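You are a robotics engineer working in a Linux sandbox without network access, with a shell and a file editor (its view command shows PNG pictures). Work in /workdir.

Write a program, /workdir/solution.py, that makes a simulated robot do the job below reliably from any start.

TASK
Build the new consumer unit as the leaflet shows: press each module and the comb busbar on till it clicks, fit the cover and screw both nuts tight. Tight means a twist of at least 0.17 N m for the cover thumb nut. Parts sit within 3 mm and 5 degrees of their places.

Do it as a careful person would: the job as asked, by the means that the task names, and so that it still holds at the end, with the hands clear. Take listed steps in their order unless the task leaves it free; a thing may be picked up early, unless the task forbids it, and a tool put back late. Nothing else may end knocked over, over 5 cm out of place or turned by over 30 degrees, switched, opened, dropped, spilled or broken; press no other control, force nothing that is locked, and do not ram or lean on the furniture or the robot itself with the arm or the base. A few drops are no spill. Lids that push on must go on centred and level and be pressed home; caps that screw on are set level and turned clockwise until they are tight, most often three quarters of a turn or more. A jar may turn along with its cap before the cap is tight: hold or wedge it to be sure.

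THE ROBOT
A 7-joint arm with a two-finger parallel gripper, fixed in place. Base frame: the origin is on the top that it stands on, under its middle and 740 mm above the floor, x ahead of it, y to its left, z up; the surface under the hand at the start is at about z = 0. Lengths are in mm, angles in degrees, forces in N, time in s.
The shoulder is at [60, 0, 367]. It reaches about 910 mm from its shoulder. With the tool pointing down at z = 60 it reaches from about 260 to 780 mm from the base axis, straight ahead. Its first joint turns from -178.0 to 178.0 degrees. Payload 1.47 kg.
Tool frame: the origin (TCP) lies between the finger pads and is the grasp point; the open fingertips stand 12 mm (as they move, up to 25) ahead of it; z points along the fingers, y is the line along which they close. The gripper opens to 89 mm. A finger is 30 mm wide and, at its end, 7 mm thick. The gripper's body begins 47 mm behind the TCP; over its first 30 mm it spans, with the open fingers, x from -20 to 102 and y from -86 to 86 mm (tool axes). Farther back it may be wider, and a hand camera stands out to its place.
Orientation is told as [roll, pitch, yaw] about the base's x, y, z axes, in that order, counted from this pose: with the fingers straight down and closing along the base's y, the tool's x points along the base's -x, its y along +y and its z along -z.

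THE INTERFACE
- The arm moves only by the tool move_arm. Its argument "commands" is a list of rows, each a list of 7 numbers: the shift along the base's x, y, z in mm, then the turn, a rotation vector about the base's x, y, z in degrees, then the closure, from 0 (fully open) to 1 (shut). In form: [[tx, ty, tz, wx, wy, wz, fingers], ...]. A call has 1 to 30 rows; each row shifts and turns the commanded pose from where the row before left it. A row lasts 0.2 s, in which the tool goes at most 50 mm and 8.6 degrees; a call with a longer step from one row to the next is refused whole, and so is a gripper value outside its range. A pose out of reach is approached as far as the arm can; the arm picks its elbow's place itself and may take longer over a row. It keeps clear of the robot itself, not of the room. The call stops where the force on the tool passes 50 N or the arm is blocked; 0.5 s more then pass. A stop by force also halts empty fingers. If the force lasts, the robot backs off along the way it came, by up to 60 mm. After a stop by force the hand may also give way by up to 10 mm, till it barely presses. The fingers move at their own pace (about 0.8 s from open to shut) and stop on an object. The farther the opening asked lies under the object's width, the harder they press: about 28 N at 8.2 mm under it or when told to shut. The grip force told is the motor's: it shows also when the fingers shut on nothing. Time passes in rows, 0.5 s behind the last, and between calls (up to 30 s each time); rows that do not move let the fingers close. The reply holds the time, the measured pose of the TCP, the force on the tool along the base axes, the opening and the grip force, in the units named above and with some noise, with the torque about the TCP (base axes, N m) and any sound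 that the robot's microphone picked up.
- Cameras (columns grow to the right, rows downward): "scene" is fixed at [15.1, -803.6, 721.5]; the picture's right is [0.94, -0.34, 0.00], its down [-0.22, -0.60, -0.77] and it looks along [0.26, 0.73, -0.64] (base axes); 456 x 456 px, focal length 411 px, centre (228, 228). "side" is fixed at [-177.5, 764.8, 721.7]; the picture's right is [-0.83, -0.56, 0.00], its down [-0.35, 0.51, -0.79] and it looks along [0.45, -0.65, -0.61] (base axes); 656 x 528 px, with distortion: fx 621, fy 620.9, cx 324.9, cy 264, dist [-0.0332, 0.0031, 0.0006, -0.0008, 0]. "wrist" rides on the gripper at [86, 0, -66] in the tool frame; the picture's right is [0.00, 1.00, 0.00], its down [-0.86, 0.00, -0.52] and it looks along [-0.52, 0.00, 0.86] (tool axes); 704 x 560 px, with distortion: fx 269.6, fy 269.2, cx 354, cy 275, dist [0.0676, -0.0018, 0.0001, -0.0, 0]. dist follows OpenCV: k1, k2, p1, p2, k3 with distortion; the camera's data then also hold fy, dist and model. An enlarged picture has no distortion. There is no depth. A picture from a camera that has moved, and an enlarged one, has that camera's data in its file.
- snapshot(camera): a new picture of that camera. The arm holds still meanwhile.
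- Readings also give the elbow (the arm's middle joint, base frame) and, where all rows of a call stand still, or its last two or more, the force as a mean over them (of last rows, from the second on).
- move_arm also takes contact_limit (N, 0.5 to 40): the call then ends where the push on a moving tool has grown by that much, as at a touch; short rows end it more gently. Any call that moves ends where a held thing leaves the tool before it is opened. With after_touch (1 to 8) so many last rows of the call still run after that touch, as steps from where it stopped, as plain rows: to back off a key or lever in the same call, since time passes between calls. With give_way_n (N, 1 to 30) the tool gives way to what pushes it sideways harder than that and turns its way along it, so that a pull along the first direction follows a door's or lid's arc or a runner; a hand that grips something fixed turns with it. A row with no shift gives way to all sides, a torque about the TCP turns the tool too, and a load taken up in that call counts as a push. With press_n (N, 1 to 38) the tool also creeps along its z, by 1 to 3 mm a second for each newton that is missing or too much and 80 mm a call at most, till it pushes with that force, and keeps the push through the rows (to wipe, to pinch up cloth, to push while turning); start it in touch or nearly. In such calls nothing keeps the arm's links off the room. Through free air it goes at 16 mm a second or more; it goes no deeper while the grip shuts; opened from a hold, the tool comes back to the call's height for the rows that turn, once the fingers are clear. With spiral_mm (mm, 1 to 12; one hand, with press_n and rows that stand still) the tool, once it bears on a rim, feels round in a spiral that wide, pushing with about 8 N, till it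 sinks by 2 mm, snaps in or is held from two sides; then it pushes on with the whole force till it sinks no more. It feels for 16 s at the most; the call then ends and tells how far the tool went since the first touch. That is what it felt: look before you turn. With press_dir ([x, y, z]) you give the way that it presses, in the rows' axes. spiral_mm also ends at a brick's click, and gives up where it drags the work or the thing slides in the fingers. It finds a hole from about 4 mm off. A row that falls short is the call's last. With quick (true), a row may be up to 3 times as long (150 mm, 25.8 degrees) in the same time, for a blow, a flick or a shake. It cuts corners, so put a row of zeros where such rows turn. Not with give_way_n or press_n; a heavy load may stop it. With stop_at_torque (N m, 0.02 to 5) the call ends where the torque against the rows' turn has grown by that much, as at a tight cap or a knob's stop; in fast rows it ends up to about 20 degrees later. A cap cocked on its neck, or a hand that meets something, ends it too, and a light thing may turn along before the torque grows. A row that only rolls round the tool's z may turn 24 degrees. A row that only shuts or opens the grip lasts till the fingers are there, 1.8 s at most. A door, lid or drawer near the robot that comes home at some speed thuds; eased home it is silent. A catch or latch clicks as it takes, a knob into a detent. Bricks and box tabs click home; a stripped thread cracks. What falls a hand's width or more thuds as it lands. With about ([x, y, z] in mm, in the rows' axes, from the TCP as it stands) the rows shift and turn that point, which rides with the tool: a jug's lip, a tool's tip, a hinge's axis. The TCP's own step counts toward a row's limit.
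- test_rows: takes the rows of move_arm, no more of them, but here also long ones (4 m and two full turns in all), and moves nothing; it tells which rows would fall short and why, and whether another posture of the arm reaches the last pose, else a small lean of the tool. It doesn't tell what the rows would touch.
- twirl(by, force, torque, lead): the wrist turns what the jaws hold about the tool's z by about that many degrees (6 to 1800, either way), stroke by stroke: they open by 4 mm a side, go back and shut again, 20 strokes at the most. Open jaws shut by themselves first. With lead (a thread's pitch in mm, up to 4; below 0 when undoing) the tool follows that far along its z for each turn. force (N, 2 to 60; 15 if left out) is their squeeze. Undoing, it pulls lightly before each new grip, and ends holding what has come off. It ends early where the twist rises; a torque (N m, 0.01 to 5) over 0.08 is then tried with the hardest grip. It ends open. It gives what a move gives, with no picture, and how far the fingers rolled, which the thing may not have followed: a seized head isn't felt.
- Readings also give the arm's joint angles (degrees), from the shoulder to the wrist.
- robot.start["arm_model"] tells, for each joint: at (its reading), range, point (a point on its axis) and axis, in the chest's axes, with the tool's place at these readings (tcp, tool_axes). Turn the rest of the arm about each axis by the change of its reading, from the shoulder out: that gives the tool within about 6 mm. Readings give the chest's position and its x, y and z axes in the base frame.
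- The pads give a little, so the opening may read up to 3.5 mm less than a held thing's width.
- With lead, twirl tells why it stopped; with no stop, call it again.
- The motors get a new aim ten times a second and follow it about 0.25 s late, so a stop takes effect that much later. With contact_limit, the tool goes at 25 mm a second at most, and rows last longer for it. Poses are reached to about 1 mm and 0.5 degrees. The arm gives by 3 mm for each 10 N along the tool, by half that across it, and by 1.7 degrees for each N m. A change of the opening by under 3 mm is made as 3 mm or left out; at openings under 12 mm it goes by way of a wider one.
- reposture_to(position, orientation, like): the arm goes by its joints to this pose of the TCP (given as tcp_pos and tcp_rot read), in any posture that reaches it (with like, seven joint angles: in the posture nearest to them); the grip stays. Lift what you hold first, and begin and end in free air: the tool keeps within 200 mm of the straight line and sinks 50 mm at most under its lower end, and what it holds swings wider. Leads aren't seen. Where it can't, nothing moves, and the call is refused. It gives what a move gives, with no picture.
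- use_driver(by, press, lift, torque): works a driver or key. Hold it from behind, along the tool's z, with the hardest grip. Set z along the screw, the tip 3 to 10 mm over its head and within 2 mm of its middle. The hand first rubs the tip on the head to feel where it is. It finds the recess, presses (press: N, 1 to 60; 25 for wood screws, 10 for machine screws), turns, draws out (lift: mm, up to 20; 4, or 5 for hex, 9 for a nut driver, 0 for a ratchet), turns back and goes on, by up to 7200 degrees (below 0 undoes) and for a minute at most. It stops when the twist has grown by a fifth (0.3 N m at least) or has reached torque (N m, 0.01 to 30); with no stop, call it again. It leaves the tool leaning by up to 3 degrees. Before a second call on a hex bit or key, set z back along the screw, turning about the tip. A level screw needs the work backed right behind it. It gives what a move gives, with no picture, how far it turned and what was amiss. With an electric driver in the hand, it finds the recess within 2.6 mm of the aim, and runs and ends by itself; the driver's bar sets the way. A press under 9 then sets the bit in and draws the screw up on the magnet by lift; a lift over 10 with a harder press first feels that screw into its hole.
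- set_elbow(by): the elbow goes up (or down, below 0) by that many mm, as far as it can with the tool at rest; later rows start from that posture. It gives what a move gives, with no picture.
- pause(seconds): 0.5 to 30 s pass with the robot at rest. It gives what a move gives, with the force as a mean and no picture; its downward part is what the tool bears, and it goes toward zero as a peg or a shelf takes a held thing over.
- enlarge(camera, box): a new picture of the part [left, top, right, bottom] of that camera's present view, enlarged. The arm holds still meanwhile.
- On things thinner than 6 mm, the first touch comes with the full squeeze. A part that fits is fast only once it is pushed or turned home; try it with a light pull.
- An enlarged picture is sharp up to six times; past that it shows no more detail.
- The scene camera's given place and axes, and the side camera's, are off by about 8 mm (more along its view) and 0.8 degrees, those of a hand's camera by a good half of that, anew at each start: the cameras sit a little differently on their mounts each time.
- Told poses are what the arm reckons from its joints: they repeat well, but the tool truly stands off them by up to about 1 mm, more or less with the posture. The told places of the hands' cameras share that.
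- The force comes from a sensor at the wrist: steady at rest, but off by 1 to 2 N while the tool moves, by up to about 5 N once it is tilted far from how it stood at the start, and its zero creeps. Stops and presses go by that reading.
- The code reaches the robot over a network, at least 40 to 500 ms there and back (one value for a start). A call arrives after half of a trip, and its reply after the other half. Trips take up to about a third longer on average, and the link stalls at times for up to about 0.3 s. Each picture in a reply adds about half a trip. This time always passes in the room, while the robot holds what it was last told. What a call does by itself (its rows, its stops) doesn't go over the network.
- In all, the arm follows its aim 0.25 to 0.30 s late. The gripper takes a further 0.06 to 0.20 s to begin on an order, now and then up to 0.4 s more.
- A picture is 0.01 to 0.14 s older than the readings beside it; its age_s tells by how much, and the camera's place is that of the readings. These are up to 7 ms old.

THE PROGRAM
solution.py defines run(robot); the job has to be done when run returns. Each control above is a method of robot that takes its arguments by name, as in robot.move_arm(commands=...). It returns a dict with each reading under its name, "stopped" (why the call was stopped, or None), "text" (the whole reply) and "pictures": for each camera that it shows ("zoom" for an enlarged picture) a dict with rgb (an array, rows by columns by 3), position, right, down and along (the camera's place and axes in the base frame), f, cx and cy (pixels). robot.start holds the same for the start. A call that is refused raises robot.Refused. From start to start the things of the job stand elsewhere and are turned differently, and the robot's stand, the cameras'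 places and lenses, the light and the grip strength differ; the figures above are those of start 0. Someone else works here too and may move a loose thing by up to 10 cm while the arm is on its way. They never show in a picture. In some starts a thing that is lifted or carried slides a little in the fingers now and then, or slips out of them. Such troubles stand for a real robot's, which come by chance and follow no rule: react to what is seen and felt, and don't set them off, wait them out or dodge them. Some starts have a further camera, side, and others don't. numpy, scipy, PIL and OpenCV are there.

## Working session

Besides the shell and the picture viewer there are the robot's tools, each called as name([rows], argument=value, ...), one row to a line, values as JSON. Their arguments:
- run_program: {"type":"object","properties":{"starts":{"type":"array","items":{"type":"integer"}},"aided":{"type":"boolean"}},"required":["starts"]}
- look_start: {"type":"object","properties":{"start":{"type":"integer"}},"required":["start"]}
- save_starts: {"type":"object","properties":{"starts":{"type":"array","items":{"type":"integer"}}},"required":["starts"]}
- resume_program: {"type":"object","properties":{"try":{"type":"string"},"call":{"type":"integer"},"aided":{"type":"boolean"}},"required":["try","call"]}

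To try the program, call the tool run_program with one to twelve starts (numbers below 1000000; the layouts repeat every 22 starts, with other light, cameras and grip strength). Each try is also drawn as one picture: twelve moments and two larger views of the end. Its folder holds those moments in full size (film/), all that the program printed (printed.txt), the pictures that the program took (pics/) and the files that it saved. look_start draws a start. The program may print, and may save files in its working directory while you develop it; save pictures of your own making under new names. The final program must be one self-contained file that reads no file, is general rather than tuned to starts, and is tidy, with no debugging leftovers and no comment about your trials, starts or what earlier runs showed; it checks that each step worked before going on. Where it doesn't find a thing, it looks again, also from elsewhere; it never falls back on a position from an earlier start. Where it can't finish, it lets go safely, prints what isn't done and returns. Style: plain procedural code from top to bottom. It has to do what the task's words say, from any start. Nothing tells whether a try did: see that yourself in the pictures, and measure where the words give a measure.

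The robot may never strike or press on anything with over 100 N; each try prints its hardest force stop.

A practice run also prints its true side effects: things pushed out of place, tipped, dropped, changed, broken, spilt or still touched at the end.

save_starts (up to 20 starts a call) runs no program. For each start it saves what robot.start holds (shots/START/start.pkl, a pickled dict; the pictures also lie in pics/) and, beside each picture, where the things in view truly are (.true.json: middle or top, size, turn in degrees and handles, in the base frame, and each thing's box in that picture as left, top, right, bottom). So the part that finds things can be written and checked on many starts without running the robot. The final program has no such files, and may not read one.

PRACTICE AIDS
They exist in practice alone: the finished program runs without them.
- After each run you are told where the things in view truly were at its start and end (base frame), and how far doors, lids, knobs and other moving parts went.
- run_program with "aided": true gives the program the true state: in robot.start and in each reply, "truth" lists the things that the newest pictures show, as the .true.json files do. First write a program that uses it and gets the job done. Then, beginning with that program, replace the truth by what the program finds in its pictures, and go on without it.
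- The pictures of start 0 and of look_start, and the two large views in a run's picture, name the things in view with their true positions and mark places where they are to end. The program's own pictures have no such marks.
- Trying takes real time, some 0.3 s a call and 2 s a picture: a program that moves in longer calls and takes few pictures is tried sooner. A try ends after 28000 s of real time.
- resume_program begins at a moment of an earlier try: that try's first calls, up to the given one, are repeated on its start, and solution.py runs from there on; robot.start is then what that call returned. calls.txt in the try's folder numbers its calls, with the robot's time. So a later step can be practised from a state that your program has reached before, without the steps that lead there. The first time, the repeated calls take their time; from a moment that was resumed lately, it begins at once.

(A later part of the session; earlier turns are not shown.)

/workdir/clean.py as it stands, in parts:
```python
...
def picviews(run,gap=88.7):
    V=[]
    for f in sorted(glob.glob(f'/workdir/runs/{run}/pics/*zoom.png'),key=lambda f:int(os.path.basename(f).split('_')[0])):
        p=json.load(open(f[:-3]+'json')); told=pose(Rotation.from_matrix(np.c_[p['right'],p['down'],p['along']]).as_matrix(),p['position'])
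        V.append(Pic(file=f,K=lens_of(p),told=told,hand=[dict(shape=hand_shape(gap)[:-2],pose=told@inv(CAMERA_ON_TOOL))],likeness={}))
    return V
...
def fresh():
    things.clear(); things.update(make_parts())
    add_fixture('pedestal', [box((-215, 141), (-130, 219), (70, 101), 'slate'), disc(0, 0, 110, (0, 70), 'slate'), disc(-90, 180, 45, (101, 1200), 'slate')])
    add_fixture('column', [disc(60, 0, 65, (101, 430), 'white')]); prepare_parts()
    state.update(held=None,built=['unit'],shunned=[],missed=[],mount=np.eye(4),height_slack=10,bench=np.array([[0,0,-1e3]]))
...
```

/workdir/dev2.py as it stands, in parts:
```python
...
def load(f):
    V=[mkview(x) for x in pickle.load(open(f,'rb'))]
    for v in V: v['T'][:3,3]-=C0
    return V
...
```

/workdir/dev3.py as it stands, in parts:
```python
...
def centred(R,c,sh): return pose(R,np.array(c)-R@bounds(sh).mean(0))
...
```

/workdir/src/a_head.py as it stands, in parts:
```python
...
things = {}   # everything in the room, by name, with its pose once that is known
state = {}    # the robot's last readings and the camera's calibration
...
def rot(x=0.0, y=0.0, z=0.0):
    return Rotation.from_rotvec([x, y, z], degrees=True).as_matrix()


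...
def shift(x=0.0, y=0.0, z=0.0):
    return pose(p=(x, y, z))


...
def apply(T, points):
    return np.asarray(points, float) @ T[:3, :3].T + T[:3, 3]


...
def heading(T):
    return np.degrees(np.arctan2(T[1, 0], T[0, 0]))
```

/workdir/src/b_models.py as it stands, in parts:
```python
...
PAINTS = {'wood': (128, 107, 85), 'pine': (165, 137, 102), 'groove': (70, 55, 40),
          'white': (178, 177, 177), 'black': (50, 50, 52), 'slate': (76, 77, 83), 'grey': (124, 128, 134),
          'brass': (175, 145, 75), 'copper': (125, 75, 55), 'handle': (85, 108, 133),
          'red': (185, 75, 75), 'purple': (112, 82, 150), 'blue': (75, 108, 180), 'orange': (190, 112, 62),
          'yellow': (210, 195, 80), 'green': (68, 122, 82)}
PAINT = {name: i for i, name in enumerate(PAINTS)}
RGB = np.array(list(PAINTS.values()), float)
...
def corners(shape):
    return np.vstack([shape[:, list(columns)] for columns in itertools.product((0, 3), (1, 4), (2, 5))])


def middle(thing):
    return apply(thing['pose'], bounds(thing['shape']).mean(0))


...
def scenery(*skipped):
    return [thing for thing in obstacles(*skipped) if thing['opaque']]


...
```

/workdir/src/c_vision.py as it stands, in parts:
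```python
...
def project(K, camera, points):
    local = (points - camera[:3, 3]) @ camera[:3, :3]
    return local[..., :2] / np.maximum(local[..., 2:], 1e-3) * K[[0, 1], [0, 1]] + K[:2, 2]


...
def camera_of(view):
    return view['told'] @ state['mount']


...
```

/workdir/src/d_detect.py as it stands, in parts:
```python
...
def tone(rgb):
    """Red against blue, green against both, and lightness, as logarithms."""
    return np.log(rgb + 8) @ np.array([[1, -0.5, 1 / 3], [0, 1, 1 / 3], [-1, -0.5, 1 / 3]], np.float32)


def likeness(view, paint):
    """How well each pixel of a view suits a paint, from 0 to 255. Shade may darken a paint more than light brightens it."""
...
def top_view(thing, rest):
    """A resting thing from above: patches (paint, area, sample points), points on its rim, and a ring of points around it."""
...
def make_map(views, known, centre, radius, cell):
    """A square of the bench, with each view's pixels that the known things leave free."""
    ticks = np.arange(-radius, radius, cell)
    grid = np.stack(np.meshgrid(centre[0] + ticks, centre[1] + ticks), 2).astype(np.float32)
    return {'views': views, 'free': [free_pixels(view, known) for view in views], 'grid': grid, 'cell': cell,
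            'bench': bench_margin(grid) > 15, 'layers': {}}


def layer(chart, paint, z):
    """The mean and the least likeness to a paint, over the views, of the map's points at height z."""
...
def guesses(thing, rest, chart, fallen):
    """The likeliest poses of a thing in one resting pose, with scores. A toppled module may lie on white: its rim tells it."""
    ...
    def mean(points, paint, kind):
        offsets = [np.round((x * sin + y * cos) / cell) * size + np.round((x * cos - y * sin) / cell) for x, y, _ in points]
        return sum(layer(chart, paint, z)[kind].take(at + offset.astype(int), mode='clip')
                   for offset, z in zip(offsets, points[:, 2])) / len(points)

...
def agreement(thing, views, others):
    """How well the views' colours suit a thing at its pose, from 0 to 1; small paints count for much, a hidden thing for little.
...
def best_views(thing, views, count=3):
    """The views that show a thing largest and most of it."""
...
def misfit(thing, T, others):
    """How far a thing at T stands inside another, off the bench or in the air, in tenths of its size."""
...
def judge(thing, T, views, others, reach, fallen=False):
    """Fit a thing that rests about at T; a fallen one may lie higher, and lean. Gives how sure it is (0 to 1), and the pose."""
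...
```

View /workdir/runs/037_start317/film.png

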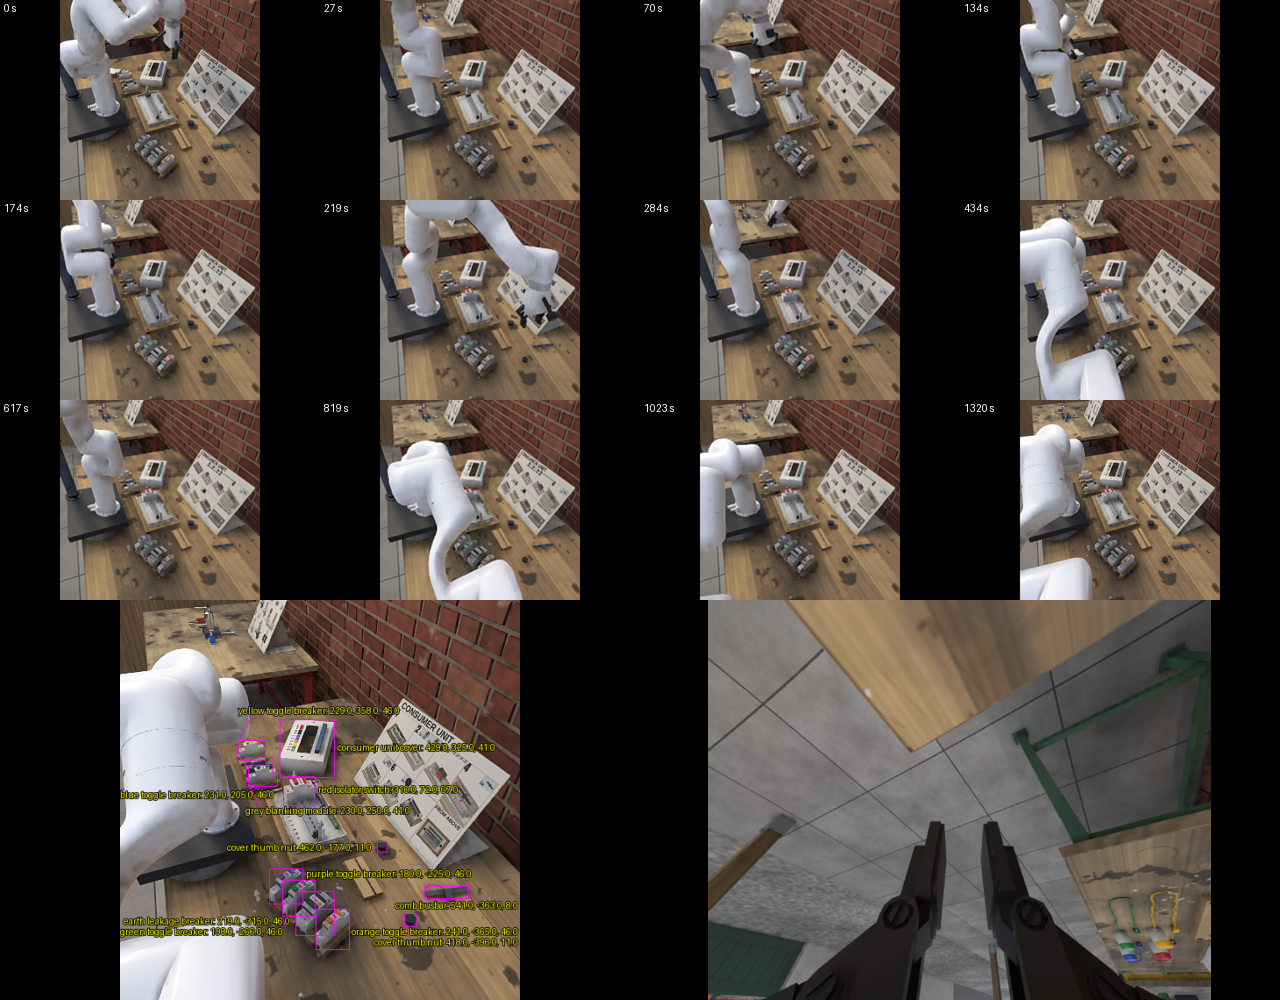

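```bash
cd /workdir && cat dev3.py && cat src/a_head.py && sed -n 140,329p src/h_job.py
```

```text
import pickle,sys,time,os,glob
_f=[f for f in sorted(glob.glob('/workdir/src/[a-h]_*.py'))]
exec(compile(''.join(open(f).read() for f in _f),'all','exec'))
import dev
from mont import mont
np.set_printoptions(precision=2,suppress=True,linewidth=170)
if 'state' not in globals(): state={}
state['mount']=np.eye(4); state['shunned']=[]; state['missed']=[]
def oldviews(O):
    V=[]
    for tag,T,pic,gap in O:
        v=dev.view(pic,T); M=pose(Rotation.from_euler('xyz',(-31.13,0,90),degrees=True).as_matrix(),(86.41,0,-66.13))
        told=v['T'].copy(); told[:3,3]=T[:3,3]+(told@inv(M))[:3,:3]@M[:3,3]
        im=v['im'].astype(np.float32)
        if 'dist' in pic:
            m=cv2.undistort(np.full(im.shape[:2],255,np.uint8),v['K'],np.array(pic['dist']))<250
            im=cv2.inpaint(v['im'],m.astype(np.uint8),1,cv2.INPAINT_NS).astype(np.float32) if 0 else im
        V.append(dict(im=v['im'],image=cv2.GaussianBlur(im,(0,0),.8),K=v['K'],told=told,hand=[dict(shape=hand_shape(gap)[:-2],pose=told@inv(M))],tag=tag))
    return V
def wire(v,things,s=1,im=None):
    if im is None: im=cv2.resize(np.clip(v['image'],0,255).astype(np.uint8)[...,::-1],None,fx=s,fy=s,interpolation=cv2.INTER_CUBIC)
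    c=camera_of(v)
    for t in things:
        e=visible_edges(v,c,t['shape'],t['pose'],[o for o in things if o is not t]+v['hand'],1.5)
        for a in project(v['K'],c,apply(t['pose'],e[0])): cv2.circle(im,tuple(int(x) for x in (a+.5)*s),1,(255,0,255),-1)
    return im
NAMES={'consumer unit cover':'cover','red isolator switch':'isolator','earth leakage breaker':'rcd','purple toggle breaker':'purple','blue toggle breaker':'blue','orange toggle breaker':'orange','yellow toggle breaker':'yellow','green toggle breaker':'green','grey blanking module':'blank','comb busbar':'busbar','cover thumb nut':'nut','consumer unit leaflet':'leaflet','grooved block':'block','slotted stand':'stand'}
def tlist(t):
    o=[]
    for x in t:
        n=NAMES[x['name']]
        if not any(a==n and np.linalg.norm(np.array(x['centre'])-b['centre'])<8 for a,b in o): o.append((n,x))
    return o
def centred(R,c,sh): return pose(R,np.array(c)-R@bounds(sh).mean(0))
NAMES.update({'earth leakage breaker':'earth leakage breaker','grey blanking module':'blanking module',**{f'{c} toggle breaker':f'{c} breaker' for c in 'purple blue orange yellow green'.split()}})
def white_of(V):
    px=np.vstack([v['image'][30:420:4,40:660:4].reshape(-1,3) for v in V]); m=px.min(1); return np.median(px[m>np.percentile(m,93)],0)
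class Lazy(dict):
    def __missing__(self,k):
        if k!='image': raise KeyError(k)
        self[k]=cv2.imdecode(self['jpg'],1).astype(np.float32); return self[k]
def loadrun(d):
    o=pickle.load(open(f'/workdir/runs/{d}/o.pkl','rb'))
    o['views']=[Lazy(v,likeness={}) for v in o['views']]
    things.clear(); things.update(make_parts())
    add_fixture('pedestal', [box((-215, 141), (-130, 219), (70, 101), 'slate'), disc(0, 0, 110, (0, 70), 'slate'), disc(-90, 180, 45, (101, 1200), 'slate')])
    add_fixture('column', [disc(60, 0, 65, (101, 430), 'white')])
    state.update(o['state']); state['held']=None; state['shunned']=[]
    return o['views'],tlist(o['truth'])
def err(th,T,t):
    c=middle(dict(th,pose=T)); e=[(np.linalg.norm(c-x['centre']),(heading(T)-x['yaw']+180)%360-180 if x['tilt']<80 else 0) for a,x in t if a in th['name']]
    return '%.0f/%.0f'%min(e) if e else '?'

def log(*a):
    a=list(a)
    if len(a)>2 and isinstance(a[1],dict):
        T=a[2]; a[1:3]=[a[1]['name'][:8],None if T is None else '%s yaw %.0f up %s'%(middle(dict(a[1],pose=T)).round(1),heading(T),T[2,:3].round(1))]
    print(*[round(float(x),2) if isinstance(x,(float,np.floating)) else x for x in a])
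def at(run,i=-1):
    """load a run and set things/state as they were at view i"""
    d=os.path.basename(sorted(glob.glob(f'/workdir/runs/{run}*'))[0]); V,t=loadrun(d); o=pickle.load(open(f'/workdir/runs/{d}/o.pkl','rb')); v=V[i]
    prepare_parts()
    for n,x in o['things'].items():
        if n not in things: things[n]=x
        if 'seat' in x: things[n]['seat']=x['seat']
        things[n]['pose']=v['poses'].get(n)
    state.update(mount=v['mount'],tool=v['tool'],joints=v['joints'],gap=v['gap'],built=list(v['built']))
    if v['held']:
        p=state['held']=things[v['held']]; p.update(in_hand=inv(v['tool'])@p['pose'],width=v['gap'])
    return V,t
"""Build the consumer unit: eight modules, the comb busbar, the cover and two thumb nuts.

Every part is modelled by coloured boxes and cylinders. The models are found in the hand
camera's pictures, fitted to their edges, and used to plan grasps and clear paths.
Lengths are in mm and angles in degrees; poses are 4 x 4 matrices in the base frame.
"""
import itertools

import cv2
import numpy as np
from scipy.spatial import ConvexHull
from scipy.spatial.transform import Rotation

things = {}   # everything in the room, by name, with its pose once that is known
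state = {}    # the robot's last readings and the camera's calibration
SURE = 0.42   # the least score at which a thing counts as seen
PLAIN = 0.62  # the score that leaves no doubt


# ---------------------------------------------------------------- poses

def rot(x=0.0, y=0.0, z=0.0):
    return Rotation.from_rotvec([x, y, z], degrees=True).as_matrix()


def pose(R=np.eye(3), p=(0, 0, 0)):
    T = np.eye(4)
    T[:3, :3], T[:3, 3] = R, p
    return T


def shift(x=0.0, y=0.0, z=0.0):
    return pose(p=(x, y, z))


def turn(x=0.0, y=0.0, z=0.0):
    return pose(rot(x, y, z))


def inv(T):
    return np.linalg.inv(T)


def apply(T, points):
    return np.asarray(points, float) @ T[:3, :3].T + T[:3, 3]


def unit(v):
    return v / np.maximum(np.linalg.norm(v, axis=-1, keepdims=True), 1e-9)


def rotvec(R):
    return Rotation.from_matrix(R).as_rotvec(degrees=True)


def apart(A, B):
    """Distance and angle between two poses."""
    return np.linalg.norm(A[:3, 3] - B[:3, 3]), np.linalg.norm(rotvec(A[:3, :3] @ B[:3, :3].T))


def heading(T):
    return np.degrees(np.arctan2(T[1, 0], T[0, 0]))

        step = (plan['target'] - part['pose'])[:3, 3]
        rows = [[0] * 6 + [state['closure']]] * 3 + [[*step / 12, 0, 0, 0, state['closure']]] * 12
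        note(robot.move_arm(commands=np.array(rows).tolist(), press_n=8, press_dir=[0, 0, -1]))
        log('slid', DEV['reply']['text'])
        part['pose'] = plan['target']
    leave(robot, plan['place']['bare'])


# ---------------------------------------------------------------- fitting the parts

def built_unit():
    """The unit and what is already fitted to it, as one thing."""
    fitted = [shifted(things[name]['shape'], things[name]['seat'][:3, 3]) for name in state['built'][1:]]
    return dict(things['unit'], shape=np.vstack([things['unit']['shape'], *fitted]))


def press(robot, force, strokes=np.zeros((6, 2)), **options):
    """Push down with a force, shifting by the strokes along and across the rail meanwhile."""
    rows = [[*things['unit']['pose'][:3, :2] @ stroke, 0, 0, 0, state['closure']] for stroke in strokes]
    note(robot.move_arm(commands=np.array(rows).tolist(), press_n=force, press_dir=[0, 0, -1], **options))
    log('press', force, options, DEV['reply']['force'], DEV['reply']['text'] if options else '')
    check_hold()


def height_over(part, seat):
    return part['pose'][2, 3] - seat[2, 3]


def line_up(robot, part, plan):
    """Lower the held part to just over its seat, steering by pictures that show both. Gives the seat as last seen."""
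    part['seat'], built = inv(things['unit']['pose']) @ plan['target'], built_unit()
    approach(robot, plan['place'], 'laden')
    for aside, height in part['stages'] + part['stages'][-1:]:
        target = dict(part, pose=built['pose'] @ part['seat'])
        view = look(robot, np.vstack([around(part, 15), around(target, 30)]))
        check_grip(part, plan, view)
        built['pose'] = fit(built, [view], [part], (3, 3, 0.5, 0.05, 0.05, 0.5), (3, 2, 1.5, 1, 0.8))[0]
        log('sight', (inv(things['unit']['pose']) @ built['pose'])[:3, 3], 'off', inv(built['pose'] @ part['seat']) @ part['pose'])
        stage = built['pose'] @ shift(aside, 0, height) @ part['seat']
        rise = max(0, height_over(part, stage))
        settle(robot, shift(z=rise) @ stage @ inv(part['in_hand']))
        if rise > 2 and reach(robot, stage @ inv(part['in_hand'])) > 1.5:
            break
        log('lowered', (inv(stage) @ part['pose'])[:3, 3])
    return built['pose'] @ part['seat']


def set_on(robot, part, seat, highest):
    """Lower the held part till it bears on its seat. If it stays higher than that, it has met a rim: feel for the way in."""
    if height_over(part, seat) < 26:
        reach(robot, shift(z=-2 - height_over(part, seat)) @ state['tool'], 5)
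    log('lowered', (inv(seat) @ part['pose'])[:3, 3])
    if highest < height_over(part, seat) < 26:
        if part['name'] in MODULES:
            press(robot, 9, np.repeat([(-0.7, 0), (0, 0), (0.7, 0), (0, -1), (0, 1), (0, -1), (0, 0)], (2, 8, 2, 2, 4, 2, 2), 0))
        else:
            press(robot, 8, spiral_mm=3)
        log('at', (inv(seat) @ part['pose'])[:3, 3])
    if height_over(part, seat) > highest:
        raise RuntimeError('it caught on its way down to its seat')


def press_home(robot, part, seat):
    """Press a module or the busbar on, harder and harder, till it is heard to click."""
    set_on(robot, part, seat, 3.5)
    for force in (14, 22, 30, 37, 38):
        if 'snap' not in state['heard']:
            press(robot, force)
            log('at', (inv(seat) @ part['pose'])[:3, 3])
            if height_over(part, seat) > 2.5:
                break
    bottomed = height_over(part, seat) < 0
    press(robot, 3)
    if 'snap' not in state['heard']:
        if part['name'] == BLANK and bottomed:
            part['gripped'] = part['gripped'] @ turn(z=180)
        raise RuntimeError("it didn't click")


def screw_on(robot, part, seat):
    """Set a nut on its stud and turn it till the twist shows it to be tight. Each bout of strokes begins centred anew."""
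    set_on(robot, part, seat, 8.1)
    state['held'], start, turns = None, state['tool'], 0
    for _ in range(16):
        reply = note(robot.twirl(by=1080, force=15, torque=0.25, lead=PITCH))
        state['closure'], turns = 1 - state['gap'] / 88.7, turns + abs(reply['fingers rolled']) / 360
        log('twirl', (inv(seat) @ state['tool'] @ part['in_hand'])[:3, 3], reply['text'])
        if 'torque asked for' in (reply['stopped'] or ''):
            return
        set_gap(robot, part['width'] + 14)
        glide(robot, shift(z=-min(turns * PITCH, 6)) @ start, rest=2)
    raise RuntimeError("it doesn't come tight")


def check_seat(robot, part):
    """Raise unless pictures from two sides, or from more where those leave doubt, show the part on its seat."""
    part['pose'] = T = things['unit']['pose'] @ part['seat']
    views = []
    for joints in viewpoints(part, 4):
        travel(robot, joints)
        views.append(look(robot, around(part, 30)))
        if len(views) > 1:
            T, edges, _ = fit(part, views, scenery(part), (3,) * 6, (5, 4, 3, 2, 1.5, 1, 1))
            off = inv(things['unit']['pose']) @ T - part['seat']
            log('seated', edges, inv(part['pose']) @ T)
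            if edges > 0.45 and (np.abs(off[:3, 3]) < (3, 3, 3.8)).all() and np.linalg.norm(off[:3, 2]) < np.radians(4.5):
                return
    part['pose'] = T
    raise RuntimeError("it doesn't sit in its place")


def carry_once(robot, part):
    """Take a part to its seat and make it fast there, or else to a better place on the bench. Gives whether it is fitted."""
    if state['held']:
        see_in_hand(part, look(robot, around(part, 15)))
    else:
        locate(robot, part)
    plan = plan_step(part)
    log('plan', plan['kind'], plan['width'], plan['place']['gap'], plan['grip'][:3, 3], plan['grip'][:3, 2], plan['target'][:3, 3])
    if plan['kind'] == 'slide':
        slide(robot, part, plan)
        return False
    if not state['held']:
        take(robot, part, plan)
    if plan['kind'] == 'aside':
        put_down(robot, part, plan)
        state['shunned'].append(plan['place'])
        return False
    state['heard'] = ''
    seat = line_up(robot, part, plan)
    if part['name'] in NUTS:
        screw_on(robot, part, seat)
    elif part['name'] == 'cover':
        set_on(robot, part, seat, 1.8)
    else:
        press_home(robot, part, seat)
    let_go(robot, plan['place'])
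    check_seat(robot, part)
    return True


def install(robot, part):
    """Fit a part. After a mishap begin anew from free air, and in another posture if that comes nearly as easy."""
    state.update(shunned=[], tried=[], missed=[])
    patience = 20
    while patience > 0:
        patience -= 1
        try:
            if carry_once(robot, part):
                state['built'].append(part['name'])
                return
        except (RuntimeError, LookupError, ValueError, robot.Refused) as trouble:
            print(f"{part['name']}: {trouble}")
            log('TROUBLE', part['name'], str(trouble))
            patience -= 6 * isinstance(trouble, LookupError)
            state['shunned'] += state['tried']
            lift(robot, TRAVEL_HEIGHT + 10)
            if state['held'] and state['gap'] < part['width'] - 5:
                state['held'] = None
    raise RuntimeError(f"the {part['name']} can't be fitted")


def put_away(robot, part):
    """Stand the held part on a free spot; failing that, lower it where it is till it rests, and let it go."""
    try:
        plan = plan_aside(part, held_grip(part))
        if plan:
            put_down(robot, part, plan)
    except (RuntimeError, robot.Refused) as trouble:
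        print(f"{part['name']}: {trouble}")
    if state['held']:
        glide(robot, shift(z=-5 - lowest(part['solid'], part['pose'])) @ state['tool'], contact_limit=4)
        state['held'] = None
        set_gap(robot, part['width'] + 10)


def run(robot):
    order = [*MODULES, 'busbar', 'cover', *NUTS]
    begin(robot)
    try:
        explore(robot)
        for name in order:
            log('=====', name)
            install(robot, things[name])
        print('The consumer unit is built.')
    except (RuntimeError, LookupError, ValueError, robot.Refused) as trouble:
        print(f"Stopped, since {trouble}. Not fitted: {', '.join(name for name in order if name not in state['built'])}.")
        if state['held']:
            put_away(robot, state['held'])
    lift(robot, 200)
```

```bash
cd /workdir && time python clean.py 037_start317 2>&1 | tail -40
```

```text
find unit [312.1   1.8  63.7] yaw -90 up [-0. -0.  1.] 0.5
find leaflet [611.4 -76.9 146.4] yaw -86 up [-0.   0.9  0.5] 0.79
find cover [430.8 327.7  55.5] yaw -120 up [-0.  0.  1.] 0.72
find unit [308.1  -0.6  60.2] yaw -90 up [-0. -0.  1.] 0.49
calibration [0.78, 0.59] [-1.79  1.88 13.75] [ 0.16 -0.22 -0.21] [309.38   0.99   0.39] -89.82
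calibration [0.78, 0.59] [-1.81  1.88 13.8 ] [ 0.16 -0.22 -0.22] [309.37   0.99   0.35] -89.81
calibration [0.78] [-1.81  1.88 13.8 ] [ 0.16 -0.22 -0.22] [309.37   0.99   0.35] -89.81
calibration [0.78] [-1.81  1.88 13.8 ] [ 0.16 -0.22 -0.22] [309.37   0.99   0.35] -89.81
find leaflet [602.3 -76.3 145.6] yaw -86 up [0.  0.9 0.5] 0.71
find cover [427.7 325.9  40.9] yaw -120 up [ 0. -0.  1.] 0.76
find isolator [159.2 453.9  17.9] yaw -64 up [ 1.  0. -0.] 0.62
find earth le [  30.3 -714.2   42.8] yaw -91 up [ 0.  1. -0.] 0.31
find purple b [ 177.8 -223.6   45.1] yaw -66 up [-0. -0.  1.] 0.5
find blue bre [229.9 205.7  45.1] yaw -89 up [-0. -0.  1.] 0.59
find orange b [ 240.1 -363.2   45. ] yaw -66 up [0. 0. 1.] 0.59
find yellow b [228.4 359.1  45. ] yaw -89 up [0. 0. 1.] 0.6
find green br [ 195.8 -264.1   45.1] yaw -66 up [-0. -0.  1.] 0.52
find blanking [229.5 249.6  40.9] yaw 91 up [-0. -0.  1.] 0.55
find busbar [ 540.9 -362.1    7.7] yaw -13 up [-0.   0.5  0.9] 0.73
find left nut [ 417.4 -394.9   10.1] yaw 0 up [-0. -0.  1.] 0.62
find right nu [ 460.5 -175.    10.1] yaw 157 up [-0. -0.  1.] 0.38
wall 460
find block [ 368.7 -248.4    7.9] yaw -90 up [ 0. -0.  1.] 0.72
[200.8  194.35 183.67] [[  -1.   -0. -106.]
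 [   0.   -1. -740.]
 [   0.    1. -712.]
 [   1.   -0. -770.]]
real	2m10.906s
user	2m13.896s
sys	0m0.933s
```

```bash
cd /workdir && cat > t317.py <<'E'
from clean import *
import clean
V=picviews('037_start317'); fresh()
P,S=pickle.load(open('st.pkl','rb')); state.update(S)
for n,T in P.items():
    if n in things: things[n]['pose']=T
r=things['earth leakage breaker']
T=centred(rot(z=-66),(219,-315,46),r['shape'])
ims=[]
for i,v in enumerate(V):
    c=camera_of(v); uv=project(v['K'],c,apply(T,corners(r['shape'])))
    d=(middle(dict(r,pose=T))-c[:3,3])@c[:3,2]
    H,W=v['image'].shape[:2]
    if d>0 and (uv>0).all() and (uv<(W,H)).all():
        m=uv.mean(0); h=int(np.ptp(uv,axis=0).max()*1.1)
        im=cv2.imread(v['file']); x0,y0=max(int(m[0])-h,0),max(int(m[1])-h,0)
        cr=cv2.resize(im[y0:y0+2*h,x0:x0+2*h],(300,300),interpolation=cv2.INTER_CUBIC)
        cv2.putText(cr,str(i),(3,14),0,.5,(0,255,255),1); ims.append(cr)
    v.pop('image')
print(len(V),len(ims))
ims=ims[:16]
while len(ims)%4: ims.append(0*ims[0])
cv2.imwrite('v/a.png',np.vstack([np.hstack(ims[i:i+4]) for i in range(0,len(ims),4)]))
E
python t317.py; cat src/b_models.py
```

```text
163 49

# ---------------------------------------------------------------- models

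BLANK = 'blanking module'
# Along the rail: each module's place, its ways and its toggle's colour.
MODULES = {'isolator': (-72, 2, 'red'), 'earth leakage breaker': (-36, 2, 'black'), 'purple breaker': (-9, 1, 'purple'),
           'blue breaker': (9, 1, 'blue'), 'orange breaker': (27, 1, 'orange'), 'yellow breaker': (45, 1, 'yellow'),
           'green breaker': (63, 1, 'green'), BLANK: (81, 1, None)}
NUTS, PITCH = {'left nut': -113, 'right nut': 113}, 1.0
PAINTS = {'wood': (128, 107, 85), 'pine': (165, 137, 102), 'groove': (70, 55, 40),
          'white': (178, 177, 177), 'black': (50, 50, 52), 'slate': (76, 77, 83), 'grey': (124, 128, 134),
          'brass': (175, 145, 75), 'copper': (125, 75, 55), 'handle': (85, 108, 133),
          'red': (185, 75, 75), 'purple': (112, 82, 150), 'blue': (75, 108, 180), 'orange': (190, 112, 62),
          'yellow': (210, 195, 80), 'green': (68, 122, 82)}
PAINT = {name: i for i, name in enumerate(PAINTS)}
RGB = np.array(list(PAINTS.values()), float)
EDGE = -1  # in place of a paint: any sharp change of lightness
TOGGLES = {name: PAINT[colour] for name, (_, _, colour) in MODULES.items() if colour}


def box(x, y, z, paint='white', round_=False):
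    """One row of a shape. A range is (from, to), or one number for plus and minus that."""
    x, y, z = (sorted(r) if np.ndim(r) else (-r, r) for r in (x, y, z))
    return np.array([x[0], y[0], z[0], x[1], y[1], z[1], PAINT[paint], round_], float)


def disc(x, y, radius, z, paint):
    return box((x - radius, x + radius), (y - radius, y + radius), z, paint, True)


def module_shape(ways, colour):
    half = 9 * ways - 0.2
    body = 'white' if colour else 'grey'
    rows = [box(half, 43, (5, 45.9), body), box(half, (-43, -18.2), (0, 5), body), box(half, (18.2, 43), (0, 5), body),
            box(half, 22.5, (45.9, 65.8), body)]
    if colour:
        rows += [box(half - 2.3, (-15.2, -4.8), (65.8, 74.1), colour), box(half - 0.6, (12, 21), (65.8, 66.1), colour),
                 box(half - 1.6, (-22.8, -22.5), (52.2, 63.3), colour)]
        for x in 18 * np.arange(ways) - 9 * (ways - 1):
            rows += [box((x - 4.4, x + 4.4), (-36.5, -33.3), (45.9, 46), 'black'), disc(x, 33, 4, (45.9, 46), 'grey'),
                     box((x - 4.5, x + 4.5), (-43.2, -43), (2, 7), 'black')]
    return np.array(rows)


def unit_shape():
    rows = [box(154, 94, (0, 18), 'wood'), box(130, 73.9, (18, 25.8), 'white'), box(91, 17.5, (25.8, 33.5), 'white')]
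    rows += [box((x - 5.5, x + 5.5), 2.5, (33.5, 33.6), 'slate') for x in np.arange(-81, 82, 18)]
    for s, colour in ((-1, 'blue'), (1, 'green')):
        rows += [box(126.4, (67 * s, 70.3 * s), (25.8, 37), 'white'), box((123 * s, 126.4 * s), 70.3, (25.8, 37), 'white'),
                 box((90.8 * s, 97.7 * s), 15.8, (25.8, 51), 'slate'),
                 disc(113 * s, 0, 7, (25.8, 88.8), 'white'), disc(113 * s, 0, 3, (88.8, 103), 'white'),
                 box((13 * s, 87 * s), (53.8, 62.3), (25.8, 33.5), colour),
                 box((15.2 * s, 84.9 * s), (56, 61), (33.5, 40.3), 'brass'),
                 disc(143 * s, 83, 7.2, (18, 18.4), 'white'), disc(143 * s, -83, 7.2, (18, 18.4), 'white')]
    return np.array(rows)


def cover_shape():
    rows = [box(85.5, (38.1, 53.8), (66.6, 81.2), 'handle')]
    for s in (-1, 1):
        rows += [box(129.4, (23.2 * s, 73.4 * s), (63, 66.6), 'white'), box((91 * s, 129.4 * s), 23.2, (63, 66.6), 'white'),
                 box(129.4, (71 * s, 73.4 * s), (0, 63), 'white'), box((127 * s, 129.4 * s), 71, (0, 63), 'white'),
                 disc(113 * s, 0, 3.9, (66.8, 67), 'black')]
    edges = [-90, -54, -18, 0, 18, 36, 54, 72, 90]
    paints = ['red', 'black', 'purple', 'blue', 'orange', 'yellow', 'green', 'grey']
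    rows += [box((a + 1.45, b - 1.45), (-44.4, -31), (67.2, 67.5), p) for a, b, p in zip(edges, edges[1:], paints)]
    return np.array(rows)


def busbar_shape():
    rows = [box(52.8, 5.75, (8.3, 12.7), 'slate'), box(7.8, (-15.6, 3.9), (8.3, 22.3), 'slate')]
    return np.array(rows + [box((x - 3, x + 3), 0.55, (0, 8.3), 'copper') for x in np.arange(-45, 46, 18)])


def nut_shape():
    return np.array([disc(0, 0, 12.5, (7.6, 20.2), 'black'), disc(0, 0, 8.2, (0, 7.6), 'brass')])


def fingertip(gap):
    """How far the fingertips stand ahead of the TCP."""
    return np.sqrt(55 ** 2 - (gap / 2 - 8.9) ** 2) - 30


def hand_shape(gap):
    """The gripper in its tool frame; the last two rows are the camera and its strut."""
    finger = [(15, (0, 7.5), (-40, 0)), (9, (7, 13), (-40, -8)), (14.5, (0, 20), (-56, -37)),
              (7.5, (12, 36), (-72, -50)), (7.5, (20, 42), (-100, -66))]
    rows = [box(x, s * (gap / 2 + np.array(y)), fingertip(gap) + np.array(z), 'black') for x, y, z in finger for s in (-1, 1)]
    return np.array(rows + [box((-24, 31), 52, (-80, -46), 'white'), box(38, 52, (-185, -80), 'white'),
                            box((-56, -30), 17, (-120, -82), 'black'), box((70, 106), 14, (-100, -63), 'black'),
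                            box((37, 80), 6, (-125, -88), 'black')])


def bounds(shape):
    return np.array([shape[:, :3].min(0), shape[:, 3:6].max(0)])


def shifted(shape, offset):
    return shape + np.r_[offset, offset, 0, 0]


def corners(shape):
    return np.vstack([shape[:, list(columns)] for columns in itertools.product((0, 3), (1, 4), (2, 5))])


def middle(thing):
    return apply(thing['pose'], bounds(thing['shape']).mean(0))


def size_of(thing):
    return np.ptp(bounds(thing['shape']), axis=0).max()


def solid_rows(shape):
    return shape[(shape[:, 3:6] - shape[:, :3]).min(1) > 0.6]


def resting_poses(shape):
    """The poses in which a shape lies still on a level top, its middle over the origin; the steadiest first."""
    solid = solid_rows(shape)
    points = corners(solid)
    weight = np.average((solid[:, :3] + solid[:, 3:6]) / 2, 0, np.prod(solid[:, 3:6] - solid[:, :3], 1))
    rests = []
    for normal in np.unique(ConvexHull(points).equations[:, :3].round(6) + 0.0, axis=0):
        R = Rotation.align_vectors([[0, 0, -1]], [normal])[0].as_matrix()
        around = (points - weight) @ R.T
        height = -around[:, 2].min()
        margin = -ConvexHull(around[around[:, 2] < 0.01 - height, :2]).equations[:, 2].max()
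        if margin > 0.1 * height:
            centre = R @ bounds(shape).mean(0)
            rests.append((margin / height, pose(R, (-centre[0], -centre[1], height - (R @ weight)[2]))))
    return [T for _, T in sorted(rests, key=lambda rest: -rest[0])]


def make_thing(name, shape, paint, rests=None, solid=None):
    return {'name': name, 'shape': shape, 'paint': PAINT[paint], 'pose': None, 'opaque': True,
            'solid': solid_rows(shape) if solid is None else solid, 'rests': rests or resting_poses(shape)}


def make_parts():
    """The things to look for, by name. Modules may also stand in a slotted stand, the busbar in a grooved block."""
    raised = shift(z=8)
    sheet = np.array([box(210, (0, 306), (-3, 0), 'white')])
    prop = np.array([box(210, y, z, 'white') for y, z in (((0, 306), (-40, 0)), ((20, 250), (-100, 0)), ((50, 190), (-170, 0)))])
    block = np.array([box(60, (-30.2, -2.2), (0, 16), 'pine'), box(60, 2.2, (0, 15.8), 'groove'),
                      box(60, (2.2, 19.8), (0, 16), 'pine')])
    parts = [make_thing('unit', unit_shape(), 'white', [shift()]),
             make_thing('leaflet', sheet, 'white', [shift(y=-78, z=2) @ turn(x=59.2)], prop),
             make_thing('cover', cover_shape(), 'white', [shift()])]
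    for name, (_, ways, colour) in MODULES.items():
        shape = module_shape(ways, colour)
        parts.append(make_thing(name, shape, 'white' if colour else 'grey', [raised] + resting_poses(shape)))
    parts.append(dict(make_thing('block', block, 'pine', [shift(y=5.2)]), opaque=False))
    parts.append(make_thing('busbar', busbar_shape(), 'slate', [raised] + resting_poses(busbar_shape())))
    nut_rests = [shift(), shift(z=20.2) @ turn(x=180), shift(y=10, z=12.5) @ turn(x=90)]
    parts += [make_thing(name, nut_shape(), 'black', nut_rests) for name in NUTS]
    return {part['name']: part for part in parts}


def add_fixture(name, rows, T=np.eye(4), opaque=True):
    """Add something to keep clear of. One that isn't opaque is a mere zone, which hides nothing in a picture."""
    things[name] = {'name': name, 'shape': np.array(rows), 'solid': np.array(rows), 'pose': T, 'opaque': opaque}


def obstacles(*skipped):
    return [thing for thing in things.values() if thing['pose'] is not None and not any(thing is other for other in skipped)]


def scenery(*skipped):
    return [thing for thing in obstacles(*skipped) if thing['opaque']]


def clearance(shape, poses, things, limit=40.0):
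    """The least gap between a shape and the things, for each pose of the shape; limit where it is wider."""
    poses = np.reshape(poses, (-1, 4, 4))
    gaps = np.full(len(poses), limit)
    half = (shape[:, 3:6] - shape[:, :3]) / 2
    centres = np.einsum('pij,nj->pni', poses[:, :3, :3], shape[:, :3] + half) + poses[:, None, :3, 3]
    for thing in things:
        R, solid = thing['pose'][:3, :3], thing['solid']
        local, (low, high) = (centres - thing['pose'][:3, 3]) @ R, bounds(solid)
        p, n = np.nonzero(np.linalg.norm(local - local.clip(low, high), axis=2) - np.linalg.norm(half, axis=1) < gaps[:, None])
        size = (solid[:, 3:6] - solid[:, :3]) / 2
        between = local[p, n][:, None] - solid[:, :3] - size
        rough = np.linalg.norm(np.maximum(np.abs(between) - size, 0), axis=2) - np.linalg.norm(half[n], axis=1)[:, None]
        k, m = np.nonzero(rough < gaps[p, None])
        if len(k):
            own = poses[:, :3, :3].transpose(0, 2, 1) @ R
            crossed = unit(np.cross(own[:, :, None], np.eye(3)) + 1e-6).reshape(-1, 9, 3)
            axes = np.concatenate([own, np.broadcast_to(np.eye(3), own.shape), crossed], 1)
            spans, axes = np.abs(axes @ own.transpose(0, 2, 1))[p[k]], axes[p[k]]
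            gap = (np.abs(axes @ between[k, m, :, None]) - np.abs(axes) @ size[m, :, None] - spans @ half[n[k], :, None])
            np.minimum.at(gaps, p[k], gap.max(1)[:, 0])
    return gaps
```

View /workdir/v/a.png

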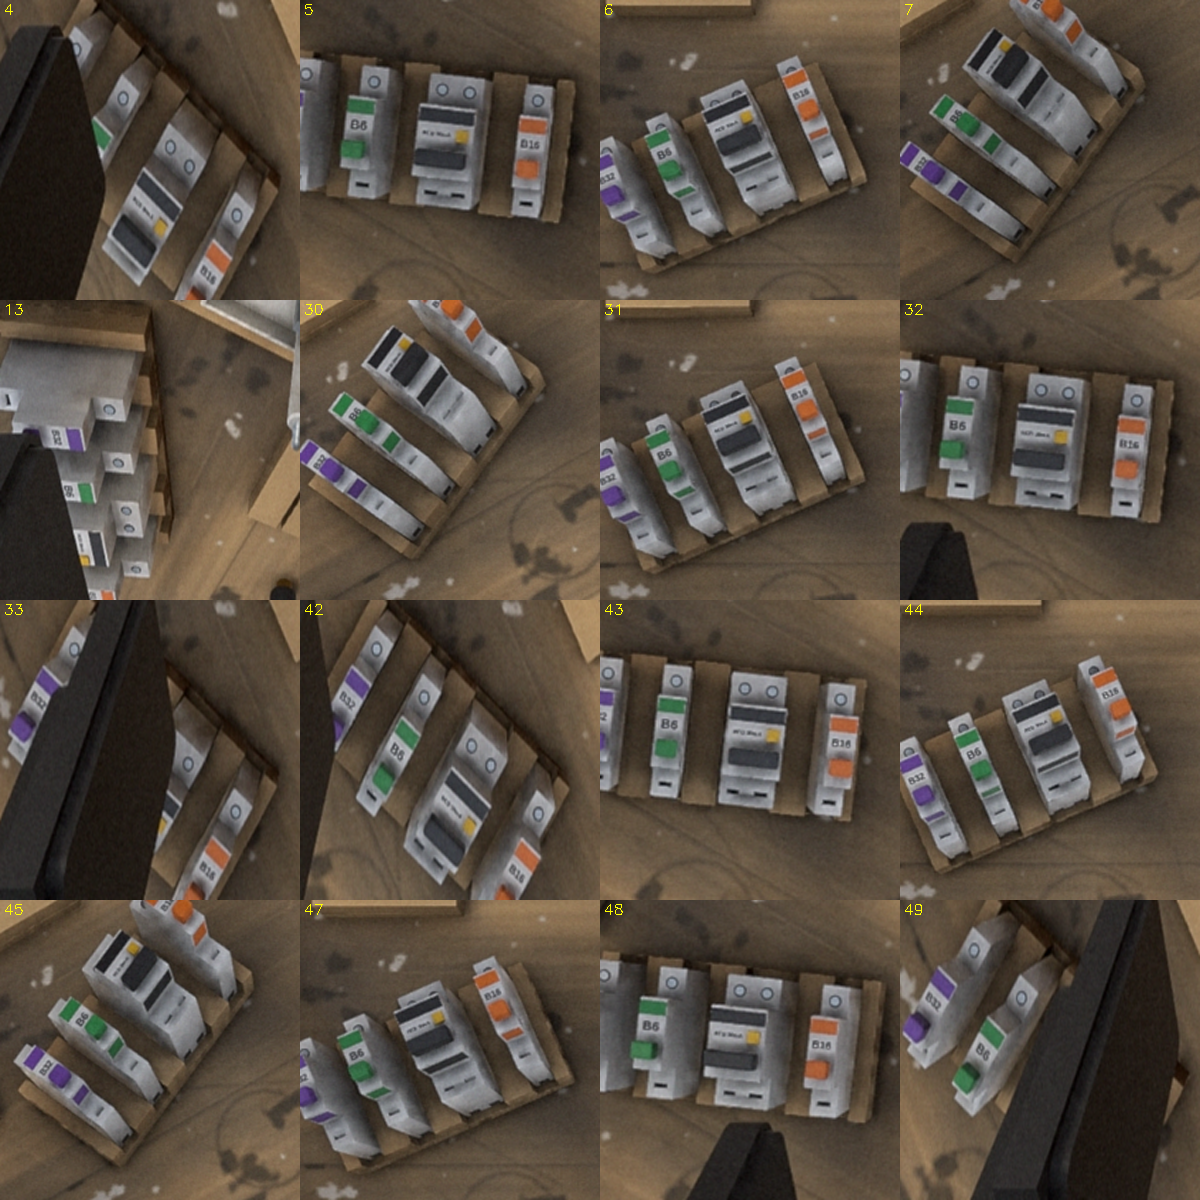

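```bash
cd /workdir && cat > t317b.py <<'E'
from clean import *
import clean,dev3
V=picviews('037_start317'); fresh()
P,S=pickle.load(open('st.pkl','rb')); state.update(S)
for n,T in P.items():
    if n in things: things[n]['pose']=T
r=things['earth leakage breaker']; r['pose']=None
T=centred(rot(z=-66),(218,-314,45),r['shape'])
for W in (V[:8],V[26:34],V[38:46]):
    known=scenery(r); chart=make_map(W,known,(250,0),900,3)
    s,F=judge(r,T,W,known,6); bv=best_views(dict(r,pose=F),W)
    print('true',s,'agree',agreement(dict(r,pose=F),bv,known),middle(dict(r,pose=F)),heading(F))
    for rest in r['rests'][:2]:
        for sc,G in guesses(r,rest,chart,False): print('  ',round(sc,1),middle(dict(r,pose=G)),round(heading(G)),round(misfit(r,G,known),2))
    pat,rim,ring=top_view(r,r['rests'][0])
    for p,a,pts in pat:
        q=apply(T@shift(z=-8),pts); 
        val=[layer(chart,p,z)[0][int(round((y+900)/3)),int(round((x-250+900)/3))] for x,y,z in q]
        print(list(PAINTS)[p],a,np.mean(val))
    for v in W: v.pop('image',0); v['likeness']={}
E
python t317b.py
```

```text
true 0.5298276848814012 agree 0.35236490669470966 [ 218.04 -313.73   44.97] -66.07591915203994
   6.1 [   3.9  -708.     45.05] -90 0.0
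   6.0 [  -8.01 -707.9    45.05] -173 0.0
   5.5 [  -1.9  -708.     45.05] 90 0.0
   5.4 [ -13.97 -708.1    45.05] 15 0.0
   3.8 [  21.97 -708.1    45.05] -15 0.0
   5.9 [  -8.  -708.    17.8] -45 2.22
   5.3 [   4.  -714.    17.8] -150 2.04
   4.8 [   4.  -720.    17.8] 90 -0.0
   2.8 [  10.  -720.    17.8] 22 -0.0
   2.5 [  40.  -714.    17.8] -142 2.51
white 1896.75 0.22457497
black 540.0 0.29175127
true 0.5344462013676661 agree 0.3588615329924402 [ 218.08 -313.82   44.97] -66.12203098755046
   6.0 [   9.9  -720.     45.05] -90 0.58
   4.7 [  -1.9  -719.99   45.05] 98 0.58
   4.3 [ -80.06 -713.92   45.05] -142 0.0
   3.9 [  34.1  -719.99   45.05] 98 0.58
   3.5 [  16.01 -720.1    45.05] 7 0.58
   7.6 [   4.  -720.    17.8] 150 -0.0
   7.3 [  -2.  -720.    17.8] -128 4.0
   5.6 [ -38.  -720.    17.8] -120 4.31
   5.5 [ -32.  -720.    17.8] 150 -0.0
   5.5 [  58.  -720.    17.8] -173 1.15
white 1896.75 0.21296965
black 540.0 0.24774279
true 0.5282612143417101 agree 0.3590130977530526 [ 218.55 -314.     45.  ] -66.18799707546823
   5.6 [  27.99 -701.9    45.05] -173 0.0
   5.3 [  22.03 -702.1    45.05] 15 0.0
   4.9 [  39.9  -671.99   45.05] -98 0.0
   4.5 [ 261.9  -684.     45.05] -90 0.0
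   4.4 [ 147.9  -684.     45.05] -90 0.0
   5.4 [  40.  -720.    17.8] 82 -0.0
   5.2 [  40.  -714.    17.8] -150 2.04
   4.9 [ -44.  -720.    17.8] 7 0.01
   4.0 [ -50.  -708.    17.8] -60 2.9
   3.7 [ -38.  -708.    17.8] 120 -0.0
white 1896.75 0.24042365
black 540.0 0.292409
```

```bash
cd /workdir && cat stock.py && cat hov.py && ls runs | tr '\n' ' ' && ls runs/*/o.pkl | wc -l && df -h . | tail -1 && cat > t317c.py <<'E'
from clean import *
V=picviews('037_start317'); fresh()
P,S=pickle.load(open('st.pkl','rb')); state.update(S)
r=things['earth leakage breaker']
T=centred(rot(z=-66.1),(218.1,-313.8,45),r['shape'])
for i in (5,6,7):
    v=V[i]; im=v['image']*200/state['white']
    for n,p,pt in (('shoulder',(0,-28,45.9),'white'),('shoulder',(0,26,45.9),'white'),('top',(-8,8,65.8),'white'),('top',(0,-19,65.8),'white'),('toggle',(0,-10,74.1),'black'),('stripe',(0,16.5,66),'black'),('button',(11,3,67),'yellow')):
        u=project(v['K'],camera_of(v),apply(T,[p]))[0].round().astype(int); c=im[u[1]-1:u[1]+2,u[0]-1:u[0]+2].reshape(-1,3).mean(0)
        print(i,n,c.round(),(tone(c)-tone(RGB[PAINT[pt]])).round(3),likeness(v,PAINT[pt])[u[1],u[0]],likeness(v,0)[u[1],u[0]])
E
python t317c.py
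```

```text
# stock.py pattern... : redo explore() offline on recorded runs and compare with the truth
from dev3 import *
import dev3,json
S={}
def lg(*a):
    if a[0]=='find': S[a[1]['name']]=a[3]
    if a[0]=='calibration': S['cal']='%s z%.1f y%.2f'%(a[1],a[4][2],a[5])
dev3.log=lg
for d in sorted(sum([glob.glob(f'runs/{p}*/o.pkl') for p in sys.argv[1:]],[])):
    d=d.split('/')[1]; V,t=loadrun(d); t0=time.time()
    n=next(i for i,v in enumerate(V) if v['poses']['unit'] is not None); m=n+6
    state.update(mount=np.eye(4),height_slack=10,bench=np.array([[0,0,-1e3]]),built=['unit'])
    it=iter(V[n:m]); dev3.viewpoints=lambda *a:range(6); dev3.travel=lambda *a:0; dev3.look=lambda *a:next(it); dev3.lift=lambda *a:0; dev3.survey=lambda *a:V[:n]
    explore(None); out=''
    for name,th in things.items():
        if 'rests' not in th or name in('unit','leaflet'): continue
        c=[x for a,x in t if a in name and (name!='block' or a=='block')]
        if th['pose'] is None: out+=' %s:NONE(%.2f)'%(name[:4],S[name]); continue
        e=min([np.linalg.norm(middle(th)-x['centre']) for x in c] or [-1])
        out+=' %s%.0f'%(name[:2],100*S.get(name,0))+('!%d'%e if e>6 else '')
    print(d[4:],S['cal'],out,'%.0fs'%(time.time()-t0),flush=True)
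    for v in V: v.clear()
# hov.py pattern...: redo each hover check with the present code
from dev3 import *
import re
for d in sorted(sum([glob.glob(f'runs/{p}*/o.pkl') for p in sys.argv[1:]],[])):
    d=d.split('/')[1]; V,t=at(d); state['height_slack']=.1; out=''
    for l in open(f'runs/{d}/log.txt'):
        m=re.match(r'\[\d+ v(\d+) \d+s\] hover .*\] ([\d.]+) \[',l)
        if not m: continue
        v=V[int(m[1])]; part=things[v['tag']]
        if v['tag'] not in TOGGLES: continue
        for n in things: things[n]['pose']=v['poses'].get(n)
        s=judge(part,part['pose'],[v],scenery(part),4)[0]; v.pop('image'); v['likeness'].clear()
        if s<float(m[2])-.04 or s<.45: out+=' v%s %s %s>%.2f'%(m[1],v['tag'][:4],m[2],s)
    print(d[4:],out,flush=True)
003_start0 004_start0 005_start18 006_start0 007_start0 008_start44 008_start45 008_start46 008_start47 008_start49 008_start50 008_start55 008_start57 008_start62 008_start63 009_start0 010_start66 011_start88 012_start88 013_start88 014_start88 015_start88 016_start88 017_start111 017_start112 017_start113 018_start111 019_start111 019_start112 019_start113 019_start114 019_start115 019_start116 020_start100 020_start101 020_start102 020_start117 020_start118 020_start119 020_start120 020_start121 021_start101 022_start102 022_start103 022_start104 022_start105 022_start106 022_start107 022_start108 022_start109 022_start110 022_start118 022_start121 023_start107 023_start121 023_start122 023_start125 023_start126 023_start127 023_start130 023_start131 024_start122 024_start132 024_start133 024_start134 024_start135 024_start136 024_start137 024_start138 025_start141 025_start143 025_start144 025_start145 025_start146 025_start150 025_start151 025_start160 026_start145 027_start145 028_start146 028_start149 028_start154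 028_start155 028_start156 028_start168 029_start177 029_start178 029_start182 029_start187 029_start189 029_start190 029_start193 029_start194 030_start193 031_start190 032_start200 032_start201 032_start202 032_start203 032_start205 032_start206 032_start207 032_start208 033_start205 033_start208 034_start215 034_start225 034_start226 034_start227 034_start230 034_start231 034_start234 034_start238 035_start300 035_start301 035_start302 035_start303 035_start304 035_start305 035_start306 035_start307 036_start308 036_start309 036_start310 036_start311 036_start312 036_start313 036_start314 036_start315 037_start316 037_start317 037_start318 037_start319 037_start320 037_start321 037_start322 037_start323 96
/dev/vda        252G   13G   69G  16% /
5 shoulder [101. 106. 117.] [-0.14 -0.02 -0.47] 45 2
5 shoulder [72. 75. 82.] [-0.12 -0.01 -0.79] 43 3
5 top [147. 154. 169.] [-0.14 -0.02 -0.12] 63 2
5 top [110. 116. 128.] [-0.14 -0.02 -0.39] 47 2
5 toggle [49. 52. 61.] [-0.14 -0.03  0.05] 56 1
5 stripe [47. 51. 60.] [-0.17 -0.01  0.03] 58 1
5 button [145. 123.  56.] [-0.04 -0.1  -0.37] 179 0
6 shoulder [115. 123. 135.] [-0.15 -0.01 -0.34] 45 2
6 shoulder [45. 47. 54.] [-0.17 -0.04 -1.19] 12 2
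6 top [155. 161. 178.] [-0.14 -0.02 -0.07] 60 2
6 top [114. 120. 133.] [-0.15 -0.02 -0.35] 43 2
6 toggle [50. 53. 62.] [-0.16 -0.02  0.07] 52 1
6 stripe [42. 45. 50.] [-0.11 -0.01 -0.09] 127 2
6 button [152. 127.  53.] [ 0.05 -0.07 -0.36] 189 0
7 shoulder [110. 114. 127.] [-0.14 -0.03 -0.4 ] 43 2
7 shoulder [127. 134. 148.] [-0.14 -0.02 -0.25] 52 2
7 top [140. 146. 160.] [-0.13 -0.02 -0.17] 67 2
7 top [100. 106. 116.] [-0.14 -0.01 -0.48] 48 2
7 toggle [33. 34. 38.] [-0.08 -0.03 -0.31] 140 2
7 stripe [28. 29. 33.] [-0.09 -0.03 -0.43] 97 1
7 button [115.  97.  43.] [-0.03 -0.1  -0.59] 130 0
```

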